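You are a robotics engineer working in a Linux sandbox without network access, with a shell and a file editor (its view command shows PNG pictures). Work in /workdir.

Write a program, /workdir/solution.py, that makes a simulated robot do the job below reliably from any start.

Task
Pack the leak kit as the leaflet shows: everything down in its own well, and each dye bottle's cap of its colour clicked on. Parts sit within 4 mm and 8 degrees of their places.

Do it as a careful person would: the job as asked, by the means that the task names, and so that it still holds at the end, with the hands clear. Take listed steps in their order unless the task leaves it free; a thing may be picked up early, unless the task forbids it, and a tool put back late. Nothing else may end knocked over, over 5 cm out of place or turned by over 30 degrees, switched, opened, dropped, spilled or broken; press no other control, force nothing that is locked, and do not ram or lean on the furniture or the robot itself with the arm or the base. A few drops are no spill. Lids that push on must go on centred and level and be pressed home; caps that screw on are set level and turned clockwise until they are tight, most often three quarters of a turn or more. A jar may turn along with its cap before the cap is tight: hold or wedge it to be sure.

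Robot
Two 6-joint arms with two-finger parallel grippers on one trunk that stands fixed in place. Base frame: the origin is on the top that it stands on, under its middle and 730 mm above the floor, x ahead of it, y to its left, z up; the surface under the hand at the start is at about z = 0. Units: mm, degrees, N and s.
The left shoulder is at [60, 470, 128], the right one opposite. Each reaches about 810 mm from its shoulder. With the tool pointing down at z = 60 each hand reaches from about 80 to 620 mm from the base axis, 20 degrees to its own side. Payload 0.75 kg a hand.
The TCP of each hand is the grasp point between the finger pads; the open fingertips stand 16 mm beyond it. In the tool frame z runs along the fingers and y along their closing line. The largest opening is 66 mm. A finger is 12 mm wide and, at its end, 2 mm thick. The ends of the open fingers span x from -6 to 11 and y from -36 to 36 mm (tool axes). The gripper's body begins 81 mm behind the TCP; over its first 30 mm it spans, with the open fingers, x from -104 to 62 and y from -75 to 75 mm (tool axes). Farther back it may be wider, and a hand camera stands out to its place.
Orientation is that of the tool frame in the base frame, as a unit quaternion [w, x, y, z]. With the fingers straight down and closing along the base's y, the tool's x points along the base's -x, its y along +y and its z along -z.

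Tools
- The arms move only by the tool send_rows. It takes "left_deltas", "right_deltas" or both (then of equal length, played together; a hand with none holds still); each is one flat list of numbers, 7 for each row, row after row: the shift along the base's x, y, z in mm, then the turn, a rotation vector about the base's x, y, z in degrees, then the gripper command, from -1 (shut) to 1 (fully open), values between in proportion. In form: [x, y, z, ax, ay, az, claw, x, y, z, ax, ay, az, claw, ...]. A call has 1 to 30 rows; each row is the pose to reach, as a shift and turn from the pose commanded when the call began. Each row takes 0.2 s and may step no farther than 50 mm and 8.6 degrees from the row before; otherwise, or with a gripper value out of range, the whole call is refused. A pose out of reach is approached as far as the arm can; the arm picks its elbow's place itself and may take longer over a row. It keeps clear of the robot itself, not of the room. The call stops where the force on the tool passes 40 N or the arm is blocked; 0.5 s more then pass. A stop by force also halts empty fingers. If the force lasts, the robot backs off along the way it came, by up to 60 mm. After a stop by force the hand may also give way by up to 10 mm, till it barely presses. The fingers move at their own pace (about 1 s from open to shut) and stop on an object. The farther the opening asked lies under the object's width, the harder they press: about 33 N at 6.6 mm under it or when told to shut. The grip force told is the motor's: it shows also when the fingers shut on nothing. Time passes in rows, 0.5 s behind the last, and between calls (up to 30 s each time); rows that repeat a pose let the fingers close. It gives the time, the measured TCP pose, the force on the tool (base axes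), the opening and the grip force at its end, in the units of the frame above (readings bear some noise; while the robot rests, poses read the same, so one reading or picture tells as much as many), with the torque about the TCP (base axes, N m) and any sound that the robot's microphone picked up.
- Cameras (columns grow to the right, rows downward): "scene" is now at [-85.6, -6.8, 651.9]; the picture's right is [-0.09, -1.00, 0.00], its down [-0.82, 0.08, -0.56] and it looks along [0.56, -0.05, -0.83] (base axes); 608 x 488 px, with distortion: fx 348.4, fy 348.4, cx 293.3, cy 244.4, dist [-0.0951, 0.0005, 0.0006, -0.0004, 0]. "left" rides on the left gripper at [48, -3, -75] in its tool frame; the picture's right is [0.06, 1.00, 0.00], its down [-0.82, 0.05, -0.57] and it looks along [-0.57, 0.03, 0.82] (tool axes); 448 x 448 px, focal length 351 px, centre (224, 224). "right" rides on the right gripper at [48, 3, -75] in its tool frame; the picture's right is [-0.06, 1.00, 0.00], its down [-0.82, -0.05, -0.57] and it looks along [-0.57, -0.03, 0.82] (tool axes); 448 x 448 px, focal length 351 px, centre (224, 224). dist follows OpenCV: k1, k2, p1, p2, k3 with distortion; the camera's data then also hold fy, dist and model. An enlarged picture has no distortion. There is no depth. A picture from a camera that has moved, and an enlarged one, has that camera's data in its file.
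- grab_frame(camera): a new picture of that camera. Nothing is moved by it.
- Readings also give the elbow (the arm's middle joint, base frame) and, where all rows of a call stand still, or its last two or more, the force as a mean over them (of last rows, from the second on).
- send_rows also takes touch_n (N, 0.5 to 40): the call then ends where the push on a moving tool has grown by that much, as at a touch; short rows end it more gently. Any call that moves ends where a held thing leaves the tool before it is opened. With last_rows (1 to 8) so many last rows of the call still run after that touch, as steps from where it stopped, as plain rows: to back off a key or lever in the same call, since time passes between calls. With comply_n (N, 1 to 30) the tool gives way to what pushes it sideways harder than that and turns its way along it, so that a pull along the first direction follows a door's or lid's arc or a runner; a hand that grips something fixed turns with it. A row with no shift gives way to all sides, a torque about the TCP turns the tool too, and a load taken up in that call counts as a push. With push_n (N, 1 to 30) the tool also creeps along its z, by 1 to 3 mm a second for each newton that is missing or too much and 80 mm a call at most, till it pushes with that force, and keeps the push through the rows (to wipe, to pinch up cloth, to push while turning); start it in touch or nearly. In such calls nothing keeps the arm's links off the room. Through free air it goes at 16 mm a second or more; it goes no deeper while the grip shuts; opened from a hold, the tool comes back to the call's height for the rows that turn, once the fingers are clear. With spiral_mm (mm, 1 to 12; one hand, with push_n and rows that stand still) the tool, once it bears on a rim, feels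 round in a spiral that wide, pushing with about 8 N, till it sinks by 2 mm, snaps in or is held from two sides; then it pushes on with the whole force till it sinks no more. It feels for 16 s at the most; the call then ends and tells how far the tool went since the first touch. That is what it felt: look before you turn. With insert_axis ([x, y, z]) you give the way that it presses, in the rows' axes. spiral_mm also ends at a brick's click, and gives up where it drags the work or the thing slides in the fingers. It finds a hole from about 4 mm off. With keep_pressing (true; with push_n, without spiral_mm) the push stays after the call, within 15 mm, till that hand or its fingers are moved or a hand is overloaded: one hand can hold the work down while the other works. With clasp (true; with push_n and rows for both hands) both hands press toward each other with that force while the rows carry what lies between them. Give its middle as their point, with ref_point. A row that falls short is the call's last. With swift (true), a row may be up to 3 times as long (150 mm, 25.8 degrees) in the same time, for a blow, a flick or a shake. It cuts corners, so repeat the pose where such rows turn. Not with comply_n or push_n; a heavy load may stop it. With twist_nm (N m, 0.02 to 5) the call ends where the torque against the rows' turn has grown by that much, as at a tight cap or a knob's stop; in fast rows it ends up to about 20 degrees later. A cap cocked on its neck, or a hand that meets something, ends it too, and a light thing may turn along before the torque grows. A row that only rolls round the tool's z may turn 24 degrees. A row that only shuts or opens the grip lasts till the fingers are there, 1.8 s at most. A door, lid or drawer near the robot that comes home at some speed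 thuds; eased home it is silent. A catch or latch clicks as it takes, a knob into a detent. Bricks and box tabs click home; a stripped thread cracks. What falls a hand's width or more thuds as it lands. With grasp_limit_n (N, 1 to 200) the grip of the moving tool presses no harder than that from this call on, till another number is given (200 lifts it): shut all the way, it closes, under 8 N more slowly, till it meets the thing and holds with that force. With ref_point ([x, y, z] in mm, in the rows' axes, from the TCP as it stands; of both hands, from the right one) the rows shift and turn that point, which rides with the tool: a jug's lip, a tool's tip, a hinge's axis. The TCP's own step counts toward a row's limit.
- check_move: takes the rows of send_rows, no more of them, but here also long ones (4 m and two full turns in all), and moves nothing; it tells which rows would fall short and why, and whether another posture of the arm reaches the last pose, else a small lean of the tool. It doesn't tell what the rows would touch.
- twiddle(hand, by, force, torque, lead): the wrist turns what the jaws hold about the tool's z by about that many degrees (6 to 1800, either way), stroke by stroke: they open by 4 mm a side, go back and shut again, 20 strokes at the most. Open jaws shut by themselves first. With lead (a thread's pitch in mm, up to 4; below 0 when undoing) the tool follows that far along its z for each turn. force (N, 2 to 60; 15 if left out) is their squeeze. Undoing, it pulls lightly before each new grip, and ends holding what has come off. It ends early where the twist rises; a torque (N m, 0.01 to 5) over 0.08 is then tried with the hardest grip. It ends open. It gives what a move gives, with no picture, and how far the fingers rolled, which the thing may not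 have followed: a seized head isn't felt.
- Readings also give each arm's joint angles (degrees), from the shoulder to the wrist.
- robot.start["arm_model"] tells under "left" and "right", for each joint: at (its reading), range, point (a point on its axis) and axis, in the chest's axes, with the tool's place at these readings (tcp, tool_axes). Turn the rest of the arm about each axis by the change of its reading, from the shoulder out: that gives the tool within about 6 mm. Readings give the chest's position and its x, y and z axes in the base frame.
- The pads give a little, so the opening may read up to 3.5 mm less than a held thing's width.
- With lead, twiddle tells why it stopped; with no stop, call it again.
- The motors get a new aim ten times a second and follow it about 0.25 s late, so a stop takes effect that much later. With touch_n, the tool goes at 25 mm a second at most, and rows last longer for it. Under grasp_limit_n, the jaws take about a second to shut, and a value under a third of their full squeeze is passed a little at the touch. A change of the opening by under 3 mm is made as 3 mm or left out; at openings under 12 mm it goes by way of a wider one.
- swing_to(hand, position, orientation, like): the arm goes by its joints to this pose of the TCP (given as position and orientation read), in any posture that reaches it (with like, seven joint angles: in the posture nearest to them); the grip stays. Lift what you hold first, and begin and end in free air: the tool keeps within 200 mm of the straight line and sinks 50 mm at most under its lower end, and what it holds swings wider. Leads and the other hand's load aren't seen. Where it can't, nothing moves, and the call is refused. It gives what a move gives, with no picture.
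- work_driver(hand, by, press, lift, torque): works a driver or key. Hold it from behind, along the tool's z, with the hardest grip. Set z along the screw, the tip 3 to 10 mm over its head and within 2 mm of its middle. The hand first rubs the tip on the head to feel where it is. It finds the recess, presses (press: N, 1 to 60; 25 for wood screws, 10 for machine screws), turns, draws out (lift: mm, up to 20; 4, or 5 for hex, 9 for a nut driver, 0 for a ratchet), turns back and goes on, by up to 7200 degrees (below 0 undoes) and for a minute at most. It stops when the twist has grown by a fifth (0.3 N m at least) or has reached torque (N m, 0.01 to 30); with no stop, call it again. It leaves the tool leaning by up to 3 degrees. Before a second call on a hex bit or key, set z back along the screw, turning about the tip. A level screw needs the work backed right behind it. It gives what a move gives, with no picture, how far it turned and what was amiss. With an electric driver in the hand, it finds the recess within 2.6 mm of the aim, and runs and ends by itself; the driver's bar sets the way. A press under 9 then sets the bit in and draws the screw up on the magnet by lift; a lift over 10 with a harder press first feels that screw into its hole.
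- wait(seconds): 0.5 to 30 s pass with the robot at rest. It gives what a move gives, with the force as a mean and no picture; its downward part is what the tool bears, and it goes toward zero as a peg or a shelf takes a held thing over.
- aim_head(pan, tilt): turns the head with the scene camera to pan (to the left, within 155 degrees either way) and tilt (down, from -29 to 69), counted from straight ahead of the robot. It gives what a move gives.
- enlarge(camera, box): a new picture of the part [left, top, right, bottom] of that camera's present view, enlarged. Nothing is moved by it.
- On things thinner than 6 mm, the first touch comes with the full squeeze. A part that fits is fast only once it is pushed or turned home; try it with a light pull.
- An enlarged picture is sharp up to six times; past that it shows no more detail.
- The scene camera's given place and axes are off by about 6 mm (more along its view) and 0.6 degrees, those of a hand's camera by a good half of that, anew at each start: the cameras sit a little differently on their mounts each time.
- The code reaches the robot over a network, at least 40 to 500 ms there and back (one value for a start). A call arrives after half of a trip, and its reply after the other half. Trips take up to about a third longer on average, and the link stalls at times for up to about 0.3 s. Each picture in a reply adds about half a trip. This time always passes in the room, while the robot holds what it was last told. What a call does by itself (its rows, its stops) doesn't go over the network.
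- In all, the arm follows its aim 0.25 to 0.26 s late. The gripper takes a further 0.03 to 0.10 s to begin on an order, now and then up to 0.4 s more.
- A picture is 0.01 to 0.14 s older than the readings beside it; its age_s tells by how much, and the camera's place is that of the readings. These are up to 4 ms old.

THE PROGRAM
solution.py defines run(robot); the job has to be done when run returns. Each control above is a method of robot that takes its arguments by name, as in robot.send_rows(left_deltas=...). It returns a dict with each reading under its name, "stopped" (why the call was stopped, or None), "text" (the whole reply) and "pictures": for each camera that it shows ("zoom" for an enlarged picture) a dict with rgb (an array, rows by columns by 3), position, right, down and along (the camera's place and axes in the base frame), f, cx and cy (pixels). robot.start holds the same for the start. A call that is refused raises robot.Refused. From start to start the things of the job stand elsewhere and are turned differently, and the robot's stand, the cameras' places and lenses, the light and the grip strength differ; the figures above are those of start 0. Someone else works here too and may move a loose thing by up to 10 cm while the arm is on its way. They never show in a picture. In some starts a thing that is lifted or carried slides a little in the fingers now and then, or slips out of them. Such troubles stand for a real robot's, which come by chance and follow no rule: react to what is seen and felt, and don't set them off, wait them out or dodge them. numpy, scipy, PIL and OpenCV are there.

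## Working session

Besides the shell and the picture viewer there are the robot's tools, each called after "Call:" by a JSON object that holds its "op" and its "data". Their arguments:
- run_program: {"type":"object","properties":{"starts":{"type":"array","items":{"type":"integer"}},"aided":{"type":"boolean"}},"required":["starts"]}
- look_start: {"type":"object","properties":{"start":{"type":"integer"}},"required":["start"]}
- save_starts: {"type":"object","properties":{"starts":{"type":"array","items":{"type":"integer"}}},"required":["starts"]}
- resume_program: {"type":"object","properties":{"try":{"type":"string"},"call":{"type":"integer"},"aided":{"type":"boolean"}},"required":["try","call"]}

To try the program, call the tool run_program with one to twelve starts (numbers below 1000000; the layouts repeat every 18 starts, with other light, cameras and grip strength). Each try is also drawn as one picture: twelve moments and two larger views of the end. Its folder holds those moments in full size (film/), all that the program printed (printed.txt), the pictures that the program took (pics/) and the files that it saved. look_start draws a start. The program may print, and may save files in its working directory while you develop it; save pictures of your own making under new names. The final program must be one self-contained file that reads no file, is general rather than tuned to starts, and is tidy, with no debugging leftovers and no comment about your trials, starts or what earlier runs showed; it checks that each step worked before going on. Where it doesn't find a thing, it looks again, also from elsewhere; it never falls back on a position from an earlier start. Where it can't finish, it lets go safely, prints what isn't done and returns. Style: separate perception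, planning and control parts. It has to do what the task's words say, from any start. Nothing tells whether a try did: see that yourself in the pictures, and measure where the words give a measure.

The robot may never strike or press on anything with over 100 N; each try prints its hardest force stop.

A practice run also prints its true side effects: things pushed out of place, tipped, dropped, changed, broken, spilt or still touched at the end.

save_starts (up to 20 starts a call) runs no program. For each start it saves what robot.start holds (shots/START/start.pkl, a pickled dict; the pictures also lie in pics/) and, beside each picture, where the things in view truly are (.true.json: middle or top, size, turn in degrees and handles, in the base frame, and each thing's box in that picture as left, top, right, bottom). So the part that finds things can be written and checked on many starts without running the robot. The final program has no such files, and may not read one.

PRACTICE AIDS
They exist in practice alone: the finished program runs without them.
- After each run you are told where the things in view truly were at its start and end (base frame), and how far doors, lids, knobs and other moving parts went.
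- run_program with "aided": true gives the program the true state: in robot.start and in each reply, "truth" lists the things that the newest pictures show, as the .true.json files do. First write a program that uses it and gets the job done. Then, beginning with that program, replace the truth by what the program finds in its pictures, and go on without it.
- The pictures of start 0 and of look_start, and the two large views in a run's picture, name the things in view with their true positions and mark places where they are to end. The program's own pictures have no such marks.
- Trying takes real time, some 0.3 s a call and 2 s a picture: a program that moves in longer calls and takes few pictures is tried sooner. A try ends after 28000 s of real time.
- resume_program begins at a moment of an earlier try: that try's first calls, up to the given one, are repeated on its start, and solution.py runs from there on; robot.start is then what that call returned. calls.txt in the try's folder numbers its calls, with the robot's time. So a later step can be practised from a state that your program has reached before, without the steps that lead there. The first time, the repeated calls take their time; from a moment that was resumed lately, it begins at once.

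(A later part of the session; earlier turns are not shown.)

```bash
cd /workdir; cat src/d_vision.py src/d_wsearch.py
```

```text
# ======================================================================================
# Perception: pictures, and fitting shapes to their edges
# ======================================================================================

def tones(rgb):
    """Colours as (red against green, yellow against blue, brightness), all blind to the light's strength."""
    log = np.log(np.asarray(rgb, np.float32) + 20)
    return log @ np.array([[.9, .45, .2], [-.9, .45, .2], [0, -.9, .2]], np.float32)


PAINT_TONES = tones(list(PAINTS.values()))
FICKLE = np.isin(list(PAINTS), ['steel', 'grey', 'zinc', 'white', 'card', 'carton', 'unknown'])


class View:
    """A picture without distortion, and the pose of its camera (x right, y down, z along the view)."""

    def __init__(self, picture, place=None):
        self.rgb, self.f = picture['rgb'], picture['f']
        self.centre = np.array([picture['cx'], picture['cy']]) - .5
        self.size = np.array(self.rgb.shape[1::-1])
        if place is None:
            axes = np.array([picture[k] for k in ('right', 'down', 'along')]).T
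            place = pose(picture['position'], Rotation.from_matrix(axes).as_matrix())
        self.place = place
        self.smooth = cv2.GaussianBlur(self.rgb.astype(np.float32), (0, 0), .7)
        self.tones = np.dstack([tones(self.smooth), np.clip((self.smooth[..., 1] - 215) / 25, 0, 1)])  # the last is glare

    @property
    def eye(self):
        return self.place[:3, 3]

    def project(self, points):
        local = (np.asarray(points, float) - self.eye) @ self.place[:3, :3]
        return local[..., :2] / np.maximum(local[..., 2:], 1e-3) * self.f + self.centre

    def rays(self, pixels):
        flat = (np.asarray(pixels, float) - self.centre) / self.f
        return unit(np.concatenate([flat, np.ones_like(flat[..., :1])], -1)) @ self.place[:3, :3].T

    def off_centre(self, points):
        return np.abs(self.project(points) / self.size - .5).max(-1)

    def shows(self, pixels, margin=3):
        return ((pixels > margin) & (pixels < self.size - 1 - margin)).all(-1)


def sample(image, pixels):
    pixels = pixels.astype(np.float32)
    return cv2.remap(image, pixels[..., 0], pixels[..., 1], cv2.INTER_LINEAR, borderMode=cv2.BORDER_REPLICATE)


class Contour:
    """The edges of a shape that should show in a view, each with the change of tone expected across it."""

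    def __init__(self, view, shape, T, around, most=700):
        self.view = view
        points, ways = shape.edges((view.eye - T[:3, 3]) @ T[:3, :3])
        keep = np.flatnonzero(view.shows(view.project(apply(T, points))))
        keep = keep[::len(keep) // (2 * most) + 1]
        self.points, self.ways = points[keep], ways[keep]
        pixels, normals, scale = self.project(T)
        step = normals * np.maximum(.45 * scale, 1.1)[:, None]
        depth, paint, which = (a.reshape(2, -1) for a in cast(
            [(shape, T)] + around, view.eye, view.rays(np.vstack([pixels - step, pixels + step]))))
        beyond = depth - np.linalg.norm(apply(T, self.points) - view.eye, axis=1)
        slack = 1.5 + 6 * np.maximum(.45, 1.1 / scale)
        seen = ((np.abs(beyond) < slack) & (which == 0)).any(0) & ((beyond > -slack) | (which == 0)).all(0)
        change = PAINT_TONES[paint[1]] - PAINT_TONES[paint[0]]
        seen &= (beyond > -2 * slack).all(0) & (paint[0] != paint[1]) & (paint != PAINT['finger']).all(0)
        fickle = FICKLE[paint].any(0) & (np.linalg.norm(change[:, :2], axis=1) < .35) & (np.abs(change[:, 2]) < .33)
        seen &= fickle | (np.linalg.norm(change, axis=1) > .12)
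        self.points, self.ways, self.change, self.fickle = self.points[seen], self.ways[seen], change[seen], fickle[seen]

    def project(self, T):
        """Where the edge points fall, the edges' normals there, and pixels per mm."""
        world = apply(T, self.points)
        pixels = self.view.project(world)
        along = unit(self.view.project(world + .1 * self.ways @ T[:3, :3].T) - pixels)
        return pixels, along[:, ::-1] * (1, -1), self.view.f / np.linalg.norm(world - self.view.eye, axis=1)

    def strength(self, pixels, normals, offsets):
        """How well the picture's change of tone matches the expected one, at these offsets across each edge."""
        line = pixels[:, None] + normals[:, None] * offsets[:, None]
        along, across = 1.2 * normals[:, None, ::-1] * (1, -1), 1.2 * normals[:, None]
        sides = [sum(sample(self.view.tones, line + k * along + side * across) for k in (-1, 1)) / 2 for side in (1, -1)]
        change, glare = (sides[0] - sides[1])[..., :3], np.maximum(*sides)[..., 3]
        expected = np.linalg.norm(self.change, axis=1)[:, None]
        match, size = np.maximum((change * self.change[:, None]).sum(-1) / (expected + 1e-6), 0), np.linalg.norm(change, axis=-1)
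        foreseen = match ** 3 / (size ** 2 + 1e-6) / (.15 + .3 * expected)
        return np.where(self.fickle[:, None], size / .2, np.maximum(foreseen, glare * np.minimum(size / .2, .5)))

    def dazzled(self, T):
        """Which edges lie in glare on both sides."""
        pixels, normals, _ = self.project(T)
        return sample(self.view.tones, pixels[:, None] + normals[:, None] * np.array([[-3], [3]]))[..., 3].min(1) > .7

    def search(self, T, reach):
        """The picture's edge next to each expected one: where it lies, and how far it can be trusted."""
        pixels, normals, scale = self.project(T)
        span = float(np.clip(reach * np.median(scale), 2.5, 70))
        offsets = np.linspace(-span, span, 2 * int(min(span, 30) + 1) + 1)
        strength = self.strength(pixels, normals, offsets)
        peak = (strength[:, 1:-1] >= strength[:, :-2]) & (strength[:, 1:-1] >= strength[:, 2:])
        liking = np.sqrt(strength[:, 1:-1]) * peak * np.exp(-(offsets[1:-1] / span) ** 2 * .7)
        best, rows = liking.argmax(1) + 1, np.arange(len(pixels))
        found = pixels + normals * offsets[best][:, None]
        close = np.linspace(-2.5, 2.5, 11)
        for _ in range(2):
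            colours = sample(self.view.smooth, found[:, None] + normals[:, None] * close[:, None])
            rise = np.maximum((np.diff(colours, axis=1) * (colours[:, -2] - colours[:, 1])[:, None]).sum(-1), 0) ** 2
            found = found + normals * (rise @ (close[1:] - .25) / (rise.sum(1) + 1e-6))[:, None]
        return found, np.clip((strength[rows, best] - .08) / .3, 0, 1) * peak.any(1) * self.view.shows(found)

    def slopes(self, T, pivot):
        """By how many mm each edge moves across itself with a shift (mm) and a turn (degrees) about pivot."""
        _, normals, scale = self.project(T)
        world = apply(T, self.points)
        local = (world - self.view.eye) @ self.view.place[:3, :3]
        slope = np.c_[normals, -(normals * local[:, :2]).sum(1) / local[:, 2]] * self.view.f / local[:, 2:]
        slope = slope @ self.view.place[:3, :3].T / scale[:, None]
        return np.c_[slope, np.radians(np.cross(world - pivot, slope))]

    def errors(self, T, found):
        """Distances (mm) to the found edges, and pixels per mm."""
        pixels, normals, scale = self.project(T)
        return ((found - pixels) * normals).sum(1) / scale, scale

    def ballot(self, T, pivot, reach):
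        """A function that tells, for many small moves, how many edges then fall within some slack of the picture's."""
        pixels, normals, scale = self.project(T)
        half = int(np.clip(1.5 * reach * np.median(scale) / 1.3, 5, 70))
        table = np.minimum(self.strength(pixels, normals, 1.3 * np.arange(-half, half + 1)) / .5, 1).astype(np.float32)
        table, rows = np.pad(table, ((0, 0), (1, 1))), np.arange(len(table))
        slopes = (self.slopes(T, pivot) * scale[:, None] / 1.3).T.astype(np.float32)

        def count(moves, slack):
            span = 2 * int(slack * np.median(scale) / 1.3) + 1
            soft = cv2.blur(cv2.dilate(table, np.ones((1, span), np.uint8)), (span + 2, 1))
            return soft[rows, np.clip(moves.astype(np.float32) @ slopes + half + 1.5, 0, 2 * half + 2).astype(np.int32)].sum(1)
        return count


class Fit:
    """A shape's pose, fitted to the edges in some views.

    spread is the doubt about the guess: three shifts (mm) and three turns (degrees) in the axes of the views' frame,
    or their covariance. quality is the share of the expected edges that the pictures bear out.
    """

    SCATTER = np.random.default_rng(0).normal(size=(900, 6)) * (np.arange(900) > 0)[:, None]

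    def __init__(self, views, shape, guess, around, spread, reach=4., pivot=None, most=700):
        self.views, self.shape, self.around, self.pivot = views, shape, around, shape.middle if pivot is None else pivot
        self.pose, self.quality, self.count, self.expected = guess, 0., 0, 0
        covariance = np.diag(np.square(spread, dtype=float)) if np.ndim(spread) == 1 else spread
        self.information = np.linalg.inv(covariance)
        if reach > 2 and self.trace(160):
            self.vote(covariance, reach)
        self.refine(guess, self.information, [r for r in (4.5, 3) if r < reach / 2.5] + [2, 1.3, .8, .6], most)

    def centre(self):
        return apply(self.pose, [self.pivot])[0]

    def move(self, step):
        self.pose = shifted(turned(self.pose, rot(step[3:]), self.centre()), step[:3])

    def trace(self, most):
        self.contours = [c for c in (Contour(v, self.shape, self.pose, self.around, most) for v in self.views) if len(c.points)]
        return sum(len(c.points) for c in self.contours) >= 12

    def vote(self, covariance, reach):
        """Tries many moves, ever closer round the best ones, and takes the one that the most edges agree with."""
        ballots = [c.ballot(self.pose, self.centre(), reach) for c in self.contours]
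        slopes = np.vstack([c.slopes(self.pose, self.centre()) for c in self.contours])
        scatter = self.SCATTER @ np.linalg.cholesky(covariance).T
        scatter *= min(1, .6 * reach / (scatter @ slopes.T).std())
        moves = scatter
        for shrink in (.45, .2, .08):
            votes = sum(count(moves, shrink * reach / 3) for count in ballots) / len(slopes)
            votes -= .012 * ((moves @ self.information) * moves).sum(1)
            best = moves[np.argsort(-votes)[:10]]
            moves = np.resize(best, scatter.shape) + shrink * scatter
        self.move(best[0])

    def refine(self, guess, prior, reaches, most):
        """Least squares on the nearest edges, looking ever less far for them."""
        for k, reach in enumerate(reaches):
            if k % 2 == 0 and not self.trace(most):
                return
            found, trust = zip(*[c.search(self.pose, reach) for c in self.contours])
            trust = np.concatenate(trust)
            slope = np.vstack([c.slopes(self.pose, self.centre()) for c in self.contours])
            for _ in range(3):
                error, scale = np.hstack([c.errors(self.pose, at) for c, at in zip(self.contours, found)])
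                width = np.maximum(.3 * reach, .6 / scale)
                weight = trust / (1 + (error / width) ** 2) ** 2 / (3 * width) ** 2
                self.information = prior + (slope.T * weight) @ slope
                strayed = np.r_[self.centre() - apply(guess, [self.pivot])[0], rotvec(self.pose @ inverse(guess))]
                self.move(np.linalg.solve(self.information, (slope.T * weight) @ error - prior @ strayed))
        self.good = (trust > .25) & (np.abs(error) < np.maximum(.45, 1.2 / scale))
        self.count = int(self.good.sum())
        self.expected = int((self.good | ~np.concatenate([c.dazzled(self.pose) for c in self.contours])).sum())
        self.quality = self.count / max(self.expected, 12)

    @property
    def merit(self):
        return 2 * self.count - self.expected


# ======================================================================================
# Perception: searching pictures for the case, the leaflet and the parts
# ======================================================================================

PLAIN = [PAINT[name] for name in ('mat', 'foam', 'table')]


class Survey:
    """A view at half its size, with how well the known bodies explain each of its pixels."""

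    def __init__(self, view, bodies, small_things=True):
        self.view, self.small_things, (width, height) = view, small_things, view.size // 2
        self.pixels = 2 * grid(range(width), range(height)) + .5
        self.rays = view.rays(self.pixels).reshape(-1, 3)
        self.depth, self.paint, _ = (a.reshape(height, width) for a in cast(bodies, view.eye, self.rays))
        small = cv2.resize(view.rgb[:2 * height, :2 * width], (int(width), int(height)), interpolation=cv2.INTER_AREA)
        self.tones, plain = tones(small), np.isin(self.paint, PLAIN)
        self.misfits, self.known = {}, np.where(self.paint == PAINT['unknown'], 3, 6).astype(np.float32)
        if small_things:
            span = np.clip(30 * view.f / np.median(np.minimum(self.depth, 1000)), 8, 100)
            usual = tones(cv2.medianBlur(small, 2 * int(span) + 1))
            self.known = np.minimum(self.known, (((self.tones - usual) / np.float32([.05, .07, .11])) ** 2).sum(-1))
        plain = plain if (self.paint == PAINT['mat']).mean() < .03 else self.paint == PAINT['mat']
        if plain.any():
            self.tones -= np.median(self.tones[plain] - PAINT_TONES[self.paint[plain]], 0)
        self.explain(self.paint)
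        self.known[self.paint == PAINT['finger']] = 0

    def misfit(self, paint):
        """How unlike a paint each pixel is; shade and glare make a colour paler, but keep its hue."""
        if paint not in self.misfits:
            tone = PAINT_TONES[paint]
            strength, hue = np.linalg.norm(tone[:2]), unit(tone[:2])
            axes = np.array([np.r_[hue, 0] / (.12 + .25 * strength), np.r_[-hue[1], hue[0], 0] / (.06 + .08 * strength), Z / .27])
            axes *= 2 if paint in PLAIN else 1
            self.misfits[paint] = np.minimum((((self.tones - tone) @ axes.T.astype(np.float32)) ** 2).sum(-1), 9)
        return self.misfits[paint]

    def explain(self, paints):
        for paint in np.unique(paints[paints >= 0]):
            near = cv2.dilate((paints == paint).astype(np.uint8), np.ones((3, 3), np.uint8)) > 0
            self.known[near] = np.minimum(self.known, self.misfit(paint))[near]

    def add(self, shape, T):
        """Takes one more body as known, with all that lies within its outline."""
        depth, paint, _ = (a.reshape(self.depth.shape) for a in cast([(shape, T)], self.view.eye, self.rays))
        inside = depth < self.depth
        self.explain(np.where(inside, paint, -1))
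        self.known[inside], self.depth[inside] = 0, depth[inside]

    def unexplained(self, points, size):
        """Whether anything that is not yet known shows at these points, or within size of them."""
        pixels = self.view.project(points)
        span = int(size * self.view.f / np.median(np.linalg.norm(points - self.view.eye, axis=1)) / 2) + 1
        u, v = np.clip(pixels / 2, 0, self.view.size // 2 - 1).astype(int).T
        return self.view.shows(pixels, 8) & (cv2.blur(self.known, (span, span))[v, u] >= 1.2 * self.small_things - 1e-3)

    def sweep(self, shape, T, shifts):
        """How much better the pixels are explained with the shape at T moved by each of the shifts, less what stays
        unexplained round its outline."""
        view, middles = self.view, apply(T, [shape.middle])[0] + shifts
        far = ((middles - view.eye) @ view.place[:3, 2:3]).astype(np.float32)
        size = np.sort(shape.high - shape.low)
        steps = np.arange(-1.3 * shape.reach, 1.3 * shape.reach, np.sqrt(size[1] * size[2]) / 11) * 1.2 * view.f / far.mean()
        offsets = grid(steps, steps).reshape(-1, 2).astype(np.float32)
        depth, paints, which = cast([(shape, shifted(T, shifts.mean(0)))], view.eye,
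                                    view.rays(view.project(middles.mean(0)) + offsets))
        inside = which == 0
        ring = cv2.dilate(inside.astype(np.uint8).reshape(len(steps), -1), np.ones((3, 3), np.uint8)).ravel() > inside
        centres = view.project(middles).astype(np.float32)

        def cells(mask):
            return tuple(np.clip((centres[:, k:k + 1] + far.mean() / far * offsets[mask, k]) / 2 + .25, 0,
                                 self.known.shape[1 - k] - 1).astype(np.int32) for k in (1, 0))

        kinds, layer, counts = np.unique(paints[inside], return_inverse=True, return_counts=True)
        v, u = cells(inside)
        gains = np.array([self.known - self.misfit(paint) for paint in kinds])[layer, v, u]
        weights = counts[layer] ** -.5 / np.sqrt(counts).sum()
        if not self.small_things:
            return gains @ weights
        away = np.linalg.norm(middles - view.eye, axis=1)[:, None] + depth[inside] - np.linalg.norm(middles.mean(0) - view.eye)
        return (gains * (self.depth[v, u] > away - 12)) @ weights - .4 * self.known[cells(ring)].mean(1)


def likely_poses(surveys, shape, poses, places, count, apart):
    """The best (score, pose, view) triples for a shape at these poses moved to these places, some way apart."""
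    found, middle = [], places + apply(poses[0], [shape.middle])[0] * Z
    nearest = np.argmin([survey.view.off_centre(middle) for survey in surveys], 0)
    for k, survey in enumerate(surveys):
        here = places[(nearest == k) & survey.unexplained(middle, shape.reach)]
        for T in poses if len(here) else ():
            scores = survey.sweep(shape, T, here)
            for _ in range(4):
                best = scores.argmax()
                found.append((scores[best], shifted(T, here[best]), survey.view))
                scores[np.linalg.norm(here - here[best], axis=1) < apart] = -np.inf
    found.sort(key=lambda triple: -triple[0])
    kept = []
    for triple in found:
        near = [other for other in kept if np.linalg.norm(apply(other[1] - triple[1], [shape.middle])) < apart]
        if len(kept) < count and len(near) < 3 and all(np.abs(other[1] - triple[1])[:3, :3].max() > .3 for other in near):
            kept.append(triple)
    return kept


class Overview:
    """The scene camera, its pose set right by the case that stands level on the mat."""

    def __init__(self, robot):
        self.robot, self.fix = robot, np.eye(4)
        self.aim(0)

    def aim(self, pan):
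        self.robot.aim_head(pan=float(pan), tilt=50.)
        self.whole = self.robot.grab_frame(camera='scene')['pictures']['scene']

    def look(self, centre, radius):
        """An enlarged view of what lies within radius of a point."""
        whole = View(self.whole)
        local = (np.asarray(centre) - whole.eye) @ whole.place[:3, :3]
        flat, (k1, k2) = local[:2] / local[2], self.whole['dist'][:2]
        half = np.minimum(radius / local[2] * whole.f * whole.size / whole.size[1], whole.size / 2 - 1)
        middle = flat * (1 + k1 * (flat @ flat) + k2 * (flat @ flat) ** 2) * whole.f + whole.centre
        middle = np.clip(middle, half, whole.size - half)
        view = View(self.robot.enlarge(camera='scene', box=np.r_[middle - half, middle + half].tolist())['pictures']['zoom'])
        view.place = self.fix @ view.place
        return view


RESTING, ASKEW = np.array([6, 6, 1, 1, 1, 12.]), np.array([6, 6, 6, 12, 12, 12.])


def best_fit(views, part, guess, around, spread, reach):
    """Fits a part; one that looks much the same from both ends is tried both ways round."""
    guesses = [guess] + [guess @ turned(np.eye(4), about(0, 180), part.middle)] * (part.bottle is not None)
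    return max((Fit(views, part.shape, T, around, spread, reach) for T in guesses), key=lambda fit: fit.merit)


class Finder:
    """Keeps the world's poses in step with what the scene camera shows."""

    def __init__(self, world, overview):
        self.world, self.overview = world, overview

    def find_case(self):
        world, view = self.world, self.overview.look([460, 0, FOAM_TOP], 330)
        ground = [(world.fixtures[0], pose([460, y, FOAM_TOP])) for y in (-150, 150)]
        places = np.insert(grid(range(330, 620, 10), range(-250, 251, 10)).reshape(-1, 2), 2, FOAM_TOP, 1)
        guesses = likely_poses([Survey(view, ground, False)], world.case_shape, spin(2, np.arange(0, 360, 10)), places, 4, 40)
        fit = max((Fit([view], world.case_shape, T, ground, [12, 12, 8, .6, .6, 5], 20) for _, T, _ in guesses),
                  key=lambda fit: fit.quality)
        fit = Fit([view], world.case_shape, fit.pose, [(shape, fit.pose) for shape in world.fixtures], [8, 8, 8, .6, .6, 2], 3)
        if fit.quality > .6:
            world.case = pose(np.r_[fit.pose[:2, 3], FOAM_TOP], about(2, heading(fit.pose[:3, 0])))
            self.overview.fix = world.case @ inverse(fit.pose) @ self.overview.fix
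        return world.case is not None

    def find_leaflet(self):
        world, view = self.world, self.overview.look([200, 0, 80], 400)
        around, shape = world.bodies(world.leaflet_shape), world.leaflet_shape
        places = np.insert(grid(range(100, 300, 8), range(-240, 241, 8)).reshape(-1, 2), 2, 0, 1)
        guesses = likely_poses([Survey(view, around, False)], shape, spin(2, pitches(35, 5)), places, 8, 20)
        fit = max((Fit([view], shape, T, around, [15, 40, 1, .2, .2, 4], 40) for _, T, _ in guesses), key=lambda fit: fit.quality)
        if fit.quality > .7:
            world.leaflet = fit.pose
        return fit.quality > .7

    def panorama(self):
        return [self.overview.look(centre, 235) for centre in apply(self.world.case, [(0, y, -20) for y in (-300, 0, 300)])]

    def review(self, parts, arms):
        """Forgets those of these parts that are in plain view of the camera, but no longer where they were."""
        views, gone = self.panorama(), []
        for part in parts:
            view = min(views, key=lambda view: view.off_centre(part.centre()))
            fit = Fit([view], part.shape, part.pose, self.world.bodies(part.shape) + arms, [2, 2, 1.5, 2, 2, 4], 3)
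            bare = len(Contour(view, part.shape, part.pose, []).points)
            if fit.quality < .33 and fit.expected > .5 * bare:
                gone.append(part)
        for part in gone:
            part.pose = None
        return gone

    def inventory(self, views, arms, thorough):
        """Searches the views for the parts whose place isn't known: the surest finds first, to rule out their looks."""
        world = self.world
        surveys = [Survey(view, world.bodies(*[part.shape for part in world.parts]) + arms) for view in views]
        for part in world.parts:
            for survey in surveys if part.pose is not None else ():
                survey.add(part.shape, part.pose)
        found = []
        for least in (.68, .55, .42):
            for part in sorted(world.missing(), key=lambda part: part.drab):
                fit = self.search(part, surveys, arms, part.rests if thorough else part.rests[:part.usual], thorough, least)
                if fit:
                    part.pose, found = fit.pose, found + [part]
                    for survey in surveys:
                        survey.add(part.shape, part.pose)
        return found

    def search(self, part, surveys, arms, rests, thorough, least):
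        """Looks for a part that rests in one of these ways; gives the best fit, if it is of the least quality."""
        world, around = self.world, self.world.bodies(part.shape) + arms
        for T in [world.case @ home for home in part.homes]:
            view = min((survey.view for survey in surveys), key=lambda view: view.off_centre(T[:3, 3]))
            fit = Fit([view], part.shape, T, around, [1.5, 5, 1, 1, 1, 1.5], 6)
            if fit.quality > least - .2 and fit.count > 25:
                return fit
        guesses = []
        for rest in rests:
            poses = spin(2, part.headings(rest, 20)) @ rest
            guesses += likely_poses(surveys, part.shape, poses, world.ground(thorough), 6 if least > .6 else 12, 15)
        best, merit = None, 0
        for score, T, view in sorted(guesses, key=lambda triple: -triple[0])[:8 if least > .6 else 16]:
            for spread in [RESTING, ASKEW][:1 + thorough] if score > 0 and score / 8 + .9 > merit else ():
                fit = Fit([view], part.shape, T, around, spread, 8)
                if fit.quality > least and fit.count > 15 and fit.quality + score / 8 - .1 * (spread is ASKEW) > merit:
                    best, merit = fit, fit.quality + score / 8 - .1 * (spread is ASKEW)
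        return best

    def inspect(self, part, arms):
        """Sharpens a part's pose in an enlarged view."""
        view = self.overview.look(part.centre(), 95)
        fit = best_fit([view], part, part.pose, self.world.bodies(part.shape) + arms, [3, 3, 1, 3, 3, 8], 4)
        if fit.quality > .45:
            part.pose = fit.pose
```

```bash
cd /workdir; cat src/e_kin.py src/f_plan.py
```

```text
# ======================================================================================
# Kinematics, and their calibration against what the hand's camera sees
# ======================================================================================

class Kinematics:
    """One arm: as its readings tell it (nominal), and as it truly stands (tool, camera).

    The true arm differs by an offset in each joint, and by the seats of the shoulder and of the camera.
    """

    LOW, HIGH = np.array([-100, -70, 21, -105, 14, -171]), np.array([100, 68.5, 150, 105, 122, 171])
    GIVE = np.array([1, 1, 3, 3, 2, 1.4])
    DOUBT = np.r_[np.full(6, 2.), 8, 8, 8, .6, .6, .6, 3.5, 3.5, 3.5, .4, .4, .4]
    FLANGE = np.array([[0, 0, 1], [0, 1, 0], [-1, 0, 0.]])

    def __init__(self, model, chest, mount):
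        points = np.array(model['point']) + chest
        self.shoulder, self.side, self.mount = points[1], np.sign(points[1, 1]), mount
        upper = points[3] - points[1]
        self.upper, self.fore = np.linalg.norm(upper), np.linalg.norm(points[5] - points[3])
        self.hand = np.linalg.norm(np.array(model['tcp']) + chest - points[5])
        self.crook = angle_between(upper, Z) * np.sign(upper[:2] @ (points[5] - points[3])[:2]) - model['at'][1]
        self.errors, self.covariance, self.sightings = np.zeros(18), np.diag(self.DOUBT ** 2), []

    def nominal(self, q):
        """The tool's pose, the elbow and the wrist."""
        q = np.asarray(q, float)
        waist = about(2, -self.side * q[..., 0])
        elbow = self.shoulder + (waist @ about(1, q[..., 1] + self.crook))[..., 2] * self.upper
        fore = waist @ about(1, q[..., 1] + q[..., 2] - 90)
        wrist = elbow + fore[..., 0] * self.fore
        turn = (fore @ about(0, -self.side * q[..., 3]) @ about(1, q[..., 4]) @ about(0, -self.side * q[..., 5])
                @ self.FLANGE)
        return pose(wrist + turn[..., 2] * self.hand, turn), elbow, wrist

    def stand(self, errors):
        return pose(self.shoulder) @ twist(errors[6:12]) @ pose(-self.shoulder)

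    def tool(self, q, errors=None):
        errors = self.errors if errors is None else errors
        return self.stand(errors) @ self.nominal(q + errors[:6])[0]

    def limbs(self, q):
        """The tool's pose, the elbow and the wrist as they truly stand, for an array of postures."""
        stand, (T, elbow, wrist) = self.stand(self.errors), self.nominal(q + self.errors[:6])
        return stand @ T, apply(stand, elbow), apply(stand, wrist)

    def lens(self, errors=None):
        """The camera's pose in the tool frame."""
        return self.mount @ twist((self.errors if errors is None else errors)[12:])

    def solve(self, T, leeway=0.):
        """The joint readings that put the tool at the poses T, and whether they are within the limits and a leeway."""
        T = inverse(self.stand(self.errors)) @ T
        wrist = T[..., :3, 3] - T[..., :3, 2] * self.hand - self.shoulder
        far, out = np.linalg.norm(wrist, axis=-1), np.hypot(wrist[..., 0], wrist[..., 1])
        cosine = (self.upper ** 2 + far ** 2 - self.fore ** 2) / (2 * self.upper * far)
        lean = np.arctan2(out, wrist[..., 2]) - np.arccos(np.clip(cosine, -1, 1))
        pitch = np.degrees(np.arctan2(self.upper * np.cos(lean) - wrist[..., 2], out - self.upper * np.sin(lean)))
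        bearing, lift = np.degrees(np.arctan2(wrist[..., 1], wrist[..., 0])), np.degrees(lean) - self.crook
        m = np.swapaxes(about(2, bearing) @ about(1, pitch), -1, -2) @ T[..., :3, :3] @ self.FLANGE.T
        rolls = -self.side * np.degrees([np.arctan2(m[..., 1, 0], -m[..., 2, 0]), np.arctan2(m[..., 0, 1], m[..., 0, 2])])
        q = np.stack([-self.side * bearing, lift, pitch + 90 - lift, rolls[0],
                      np.degrees(np.arccos(np.clip(m[..., 0, 0], -1, 1))), rolls[1]], -1) - self.errors[:6]
        return q, (cosine < 1) & ((q > self.LOW - leeway * self.GIVE) & (q < self.HIGH + leeway * self.GIVE)).all(-1)

    def parking(self):
        """A posture out of the way of the work and of the scene camera."""
        return self.solve(pose([300, self.side * 600, 240], about(2, self.side * 28) @ DOWN))[0]

    def jacobian(self, q, point=(0, 0, 0)):
        """Shift and turn of a point of the tool for a degree of each joint."""
        return difference(self.nominal(q + .01 * np.eye(6))[0] @ pose(point), self.nominal(q)[0] @ pose(point)).T / .01

    def doubt(self, q, point):
        """The covariance of the shift and turn by which things at a point are seen wrong from a posture."""
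        lever = pose(apply(inverse(self.tool(q) @ self.lens()), [point])[0])
        poses = np.array([self.tool(q, errors) @ self.lens(errors) @ lever for errors in self.errors + .01 * np.eye(19, 18)])
        slope = difference(poses[:-1], poses[-1]).T / .01
        return slope @ self.covariance @ slope.T + np.diag([.8, .8, .8, .2, .2, .2]) ** 2

    def learn(self, q, seen, about_point, covariance):
        """Refits the errors, given one more true camera pose with the covariance of its shift and turn about a point."""
        floor = np.diag([.3, .3, .3, .08, .08, .08]) ** 2
        lever = pose(apply(inverse(seen), [about_point])[0])
        self.sightings.append((q, seen @ lever, lever, np.linalg.cholesky(np.linalg.inv(covariance + floor)).T))
        joints, targets, levers, weights = (np.array(a) for a in zip(*self.sightings))

        def misfit(errors):
            return (weights @ difference(self.tool(joints, errors) @ self.lens(errors) @ levers, targets)[..., None])[..., 0]

        trust = np.ones(len(joints))
        for _ in range(4):
            now = misfit(self.errors)
            slope = np.stack([(misfit(self.errors + .01 * e) - now) / .01 for e in np.eye(18)], -1)
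            normal = np.einsum('n,nki,nkj->ij', trust, slope, slope) + np.diag(self.DOUBT ** -2)
            pull = np.einsum('n,nki,nk->i', trust, slope, now) + self.errors / self.DOUBT ** 2
            self.errors = self.errors - np.linalg.solve(normal, pull)
            trust = 1 / (1 + (misfit(self.errors) ** 2).sum(1) / 40)
        self.covariance = np.linalg.inv(normal)


# ======================================================================================
# Planning: clearance, routes, and the choice of arm, grasp and stopover
# ======================================================================================

class Space:
    """The free space round one arm."""

    ENOUGH = 22.
    FINGER_MARGINS = np.tile(1 + (Gripper.TIP[2] - Gripper.SECTIONS[:, 0]) / 14, 10)

    def __init__(self, world, kin):
        self.world, self.kin = world, kin

    def gaps(self, q, opening, left_out=(), held=None, enough=ENOUGH):
        """The least room (mm) round the arm in each posture; held is a part with its pose in the tool frame."""
        T, elbow, wrist = self.kin.limbs(q)
        across, shares = unit(np.cross(Z, wrist - self.kin.shoulder))[:, None], np.linspace(0, 1, 9)[1:, None]
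        upper = self.kin.shoulder + (elbow - self.kin.shoulder)[:, None] * shares[2:]
        fore = elbow[:, None] + (wrist - elbow)[:, None] * shares
        links = [link + side * across * half for side in (1, -1) for link, half in ((upper, 28), (fore, 30 - 22 * shares))]
        points = [apply(T, Gripper.fingers(opening)), apply(T, Gripper.BALLS[:, :3])] + links
        radii = [self.FINGER_MARGINS, Gripper.BALLS[:, 3], np.full(28, 36.)]
        if held:
            points, radii = points + [apply(T @ held[1], held[0].skin)], radii + [np.ones(len(held[0].skin))]
        points, radii = np.concatenate(points, 1).reshape(-1, 3), np.tile(np.concatenate(radii), len(q))
        low, high, room = points - radii[:, None], points + radii[:, None], np.full(len(points), enough)
        for shape, place in self.world.bodies(*left_out):
            corners = apply(place, shape.corners)
            near = np.flatnonzero(low[:, 2] < corners[:, 2].max() + enough)
            for k in (1, 0):
                near = near[(low[near, k] < corners[:, k].max() + enough) & (high[near, k] > corners[:, k].min() - enough)]
            if len(near):
                away = shape.distance((points[near] - place[:3, 3]) @ place[:3, :3], radii[near] + enough)
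                room[near] = np.minimum(room[near], away - radii[near])
        own = np.linalg.norm(apply(T, Gripper.BALLS[:, :3])[..., :2] - self.kin.shoulder[:2], axis=-1).min(1) - 85
        return np.minimum(room.reshape(len(q), -1).min(1), own)

    def route(self, start, goal, opening, left_out=(), held=None, margin=14.):
        """The corners of a short free path between two postures, or None."""
        nodes = [start, goal]
        for q in (start, goal):
            T = self.kin.tool(q)
            ways = np.array([Z, unit(Z - T[:3, 2]), -T[:3, 2]])
            raised, ok = self.kin.solve(shifted(T, np.vstack([ways * 35, ways * 80])))
            nodes += list(raised[ok]) + [q - (0, lift, 0, 0, 0, 0) for lift in (7, 15, 28)]
        random = np.random.default_rng(0)
        between = start + (goal - start) * random.uniform(-.1, 1.1, (40, 6)) + random.normal(size=(40, 6)) * (8, 6, 10, 10, 12, 0)
        nodes = np.vstack([nodes, between - np.outer(random.uniform(0, 35, 40), np.eye(6)[1])])
        nodes[2:] = np.clip(nodes[2:], self.kin.LOW, self.kin.HIGH)
        room = self.gaps(nodes, opening, left_out, held, margin + 1)
        ends = self.kin.tool(nodes[:2])[:, :3, 3]

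        def needed(q):
            gone = np.linalg.norm(self.kin.tool(q)[:, None, :3, 3] - ends, axis=-1)
            return np.minimum(margin, (np.minimum(room[:2], margin) - 1.5 + .2 * gone).min(1))

        nodes = nodes[room > needed(nodes)]
        lengths = np.linalg.norm((nodes[:, None] - nodes) * (8, 8, 6, 3, 3, 2), axis=-1)
        costs, checked = lengths + 25, set()
        for _ in range(200):
            before = dijkstra(costs, indices=0, return_predecessors=True)[1]
            if before[1] < 0:
                return None
            path = [1]
            while path[0] != 0:
                path.insert(0, before[path[0]])
            for a, b in zip(path, path[1:]):
                q = np.linspace(nodes[a], nodes[b], int(lengths[a, b] / 12) + 3)
                if (a, b) not in checked and (self.gaps(q, opening, left_out, held, margin + 1) < needed(q)).any():
                    costs[a, b] = costs[b, a] = 0
                    break
                checked.add((a, b))
            else:
                return nodes[path[1:]]
        return None

    def strain(self, T):
        """The postures for these tool poses, and how awkward they are (inf where the arm can't take them)."""
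        q, ok = self.kin.solve(T)
        spare = np.minimum(q - self.kin.LOW, self.kin.HIGH - q)
        cost = (np.maximum(1 - spare / (5, 5, 20, 10, 12, 10), 0) ** 2).sum(-1) * 3
        return q, np.where(ok, cost, np.inf)


class Move:
    """A carry: the arm, its grasp (the tool in the part's frame), the part's pose at the end, and the tool's then."""

    def __init__(self, cost, arm=None, index=None, target=None, tool=None, final=False):
        self.cost, self.arm, self.index, self.target, self.tool, self.final = cost, arm, index, target, tool, final


class Planner:
    """Chooses how a part gets to its seat: in one carry, or with a stopover for a new grasp."""

    BACK, STOPOVER = 60., 9.

    def __init__(self, world, spaces):
        self.world, self.spaces, self.slack = world, spaces, 0.

    def reach(self, arm, tools, rise, back):
        """Postures at each tool pose, above it and behind it, and a cost that knows nothing of obstacles."""
        space = self.spaces[arm]
        q, strain = space.strain(np.stack([tools, shifted(tools, rise * Z), tools @ pose(-back * Z)]))
        tilt, sight = angle_between(tools[..., :3, 2], -Z), angle_between((tools @ space.kin.mount)[..., :3, 2], -Z)
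        cost = strain.max(0) + (tilt / 40) ** 2 + 3 * tools[..., 2, 1] ** 2 + (np.maximum(sight - 45, 0) / 25) ** 2
        return q, np.where((np.ptp(q, axis=0).max(-1) < 45) & (tilt < 88), cost, np.inf)

    def rate(self, arm, part, tools, openings, rise, back):
        """The cost of these tool poses at a part, the fingers being that far open."""
        cost, down = np.full(tools.shape[:-2], np.inf), tools[..., 2, 2] < 0
        q, costs = self.reach(arm, tools[down], rise, back)
        openings, room = np.broadcast_to(openings, cost.shape)[down], np.full(len(costs), Space.ENOUGH)
        for postures, spare in zip(q, (0, 0, 3)):
            ok = np.flatnonzero(np.isfinite(costs))
            for some in np.array_split(ok, len(ok) // 1500 + 1) if len(ok) else ():
                room[some] = np.minimum(room[some], self.spaces[arm].gaps(postures[some], openings[some], [part.shape]) - spare)
            costs[room < -self.slack] = np.inf
        cost[down] = costs + 4 * np.exp(-np.maximum(room, -5) / 2.5)
        return cost

    def picks(self, arm, part, T, grasps):
        """For each grasp the least cost of taking the part from the pose T, and the tool's pose then."""
        tools = T @ part.spins[:, None] @ grasps.poses
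        cost = self.rate(arm, part, tools, grasps.openings, 10, self.BACK)
        return cost.min(0), tools[cost.argmin(0), np.arange(len(grasps.poses))]

    def places(self, arm, part, T, grasps, final):
        """For each grasp the least cost of setting the part down at the pose T, and the tool's pose when it lets go."""
        costs, poses = np.full(len(grasps.poses), np.inf), np.zeros(grasps.poses.shape)
        for lift in np.unique(np.linspace(0, part.drop, 4)) if final else [0]:
            todo = np.flatnonzero(costs > .3 * lift + 1.5)
            tools = shifted(T, lift * Z) @ part.spins[:, None] @ grasps.poses[todo]
            cost = self.rate(arm, part, tools, grasps.releases[todo], final * part.depth - lift + 10, 35) + .3 * lift
            better = cost.min(0) < costs[todo]
            costs[todo[better]], poses[todo[better]] = cost.min(0)[better], tools[cost.argmin(0), np.arange(len(todo))][better]
        return costs, poses

    def first_move(self, part):
        """The arm, the tool's pose and the grasp to take the part with, or None."""
        taken = {arm: self.picks(arm, part, part.pose, part.grasps) for arm in self.spaces}
        move = self.carry(part, part.grasps, {arm: taken[arm][0] + part.grasps.costs for arm in self.spaces})
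        if np.isfinite(move.cost):
            return move.arm, taken[move.arm][1][move.index], part.grasps[move.index]
        return None

    def awkward_move(self, part):
        """The same for a part that can't be taken well: any hold will do to bring it to a better place."""
        grasps = part.skewed_grasps()
        taken = {arm: self.picks(arm, part, part.pose, grasps) for arm in self.spaces}
        arm = min(taken, key=lambda arm: (taken[arm][0] + grasps.costs).min())
        k = (taken[arm][0] + grasps.costs).argmin()
        return (arm, taken[arm][1][k], grasps[k]) if np.isfinite(taken[arm][0][k]) else None

    def carry(self, part, grasps, costs, anywhere=False):
        """The cheapest way on for a part that is held by one of these grasps, at these costs for each arm."""
        seat, best = self.world.seat(part), Move(np.inf)

        def consider(target, final, onward):
            nonlocal best
            for arm, cost in costs.items():
                ok = np.flatnonzero(cost + onward < best.cost)
                if len(ok):
                    more, tools = self.places(arm, part, target, grasps[ok], final)
                    k = (cost[ok] + more).argmin()
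                    move = Move(cost[ok[k]] + more[k] + onward, arm, ok[k], target, tools[k], final)
                    best = move if move.cost < best.cost else best

        consider(seat, True, 0)
        if best.cost > self.STOPOVER + 3 and any(np.isfinite(cost).any() for cost in costs.values()):
            lasts = {arm: self.places(arm, part, seat, part.grasps, True)[0] + part.grasps.costs for arm in self.spaces}
            for T, bound in self.stopovers(part, [(grasps, costs)] + [(part.grasps, lasts)] * (not anywhere)):
                if bound + self.STOPOVER < best.cost:
                    onward = [30.] * anywhere
                    for arm, cost in lasts.items():
                        ok = np.flatnonzero(np.isfinite(cost))
                        onward += list(cost[ok] + self.picks(arm, part, T, part.grasps[ok])[0]) if len(ok) else []
                    consider(T, False, self.STOPOVER + min(onward, default=np.inf))
        return best

    def resting_poses(self, part, rest, arms):
        """Poses on the mat or on the foam where the part rests safely, with room round it, in reach of these arms."""
        world = self.world
        local = np.vstack([grid(np.arange(-100, 170, 22), np.arange(-396, 397, 22)).reshape(-1, 2),
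                           grid(np.arange(-84, 85, 7), np.arange(-140, 141, 7)).reshape(-1, 2)])
        spots = apply(world.case, np.insert(local, 2, 0, 1))
        spots[:, 2] = world.level(spots[:, :2])
        body = apply(rest, part.skin)
        foot, body = (np.linalg.norm(points[:, :2], axis=1).max() for points in (body[body[:, 2] < body[:, 2].min() + 1.5], body))
        lying = abs(rest[2, 2]) < .99
        rim = local[:, None] + circle(foot + 5 if lying else foot - 1, 0, 4)[0][:, :2]
        hollow = np.any([well.holds(rim) for well in FOAM.wells], 0) | ((np.abs(rim) > FOAM.half - 2).any(-1) & (spots[:, 2:] > MAT_TOP))
        hollow |= lying & np.any([well.holds(local) for well in FOAM.wells], 0)[:, None]
        room = np.where(hollow.mean(1) > (0 if lying else .2), -1, 25.)
        ring = spots[:, None] + np.vstack([circle(r, 3, 12)[0] for r in (body, body / 2)])
        for shape, T in world.bodies(part.shape, *world.fixtures[:2]):
            gaps = shape.distance(apply(inverse(T), ring.reshape(-1, 3)), 25).reshape(len(spots), -1).min(1)
            room = np.minimum(room, np.where((shape is world.case_shape) & (spots[:, 2] > MAT_TOP), 12, gaps))
        far = [np.min([np.linalg.norm(spots[:, :2] - self.spaces[arm].kin.shoulder[:2], axis=1) for arm in side], 0) for side in arms]
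        cost = np.maximum(np.abs(np.array(far) - 440) - 60, 0).max(0) / 25 - room / 8 + 10 * hollow.mean(1)
        cost += np.linalg.norm(spots - world.seat(part)[:3, 3], axis=1) / 150 + np.where(room < 5, np.inf, 0)
        chosen = []
        while len(chosen) < 24 and np.isfinite(cost.min()):
            chosen.append(spots[cost.argmin()])
            cost[np.linalg.norm(spots - chosen[-1], axis=1) < 25] = np.inf
        return (pose(np.reshape(chosen, (-1, 3)))[:, None] @ spin(2, part.headings(rest, 30)) @ rest).reshape(-1, 4, 4)

    def stopovers(self, part, legs):
        """Poses to rest the part in, the most promising first, each with a lower bound of the cost of the legs."""
        legs = [(grasps, {arm: cost for arm, cost in costs.items() if np.isfinite(cost).any()}) for grasps, costs in legs]
        if not all(costs for _, costs in legs):
            return []
        poses = np.vstack([self.resting_poses(part, rest, [costs for _, costs in legs]) for rest in part.steady])
        bounds = np.zeros(len(poses))
        for grasps, costs in legs:
            alive, least = np.flatnonzero(np.isfinite(bounds)), np.full(len(poses), np.inf)
            for arm, cost in costs.items():
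                few = np.argsort(cost)[:np.isfinite(cost).sum()]
                for k in few[::len(few) // 16 + 1]:
                    tools = poses[alive, None] @ part.spins @ grasps.poses[k]
                    level = (tools[..., 2, 2] < -.2) & (np.abs(tools[..., 2, 1]) < .45)
                    reach = np.full(level.shape, np.inf)
                    reach[level] = self.reach(arm, tools[level], 10, self.BACK)[1]
                    least[alive] = np.minimum(least[alive], reach.min(1) + cost[k])
            bounds += least
        order = np.argsort(bounds)[:np.isfinite(bounds).sum()]
        return [(poses[k], bounds[k] + .5) for k in np.r_[order[:20], order[20::len(order) // 30 + 1]]]
```

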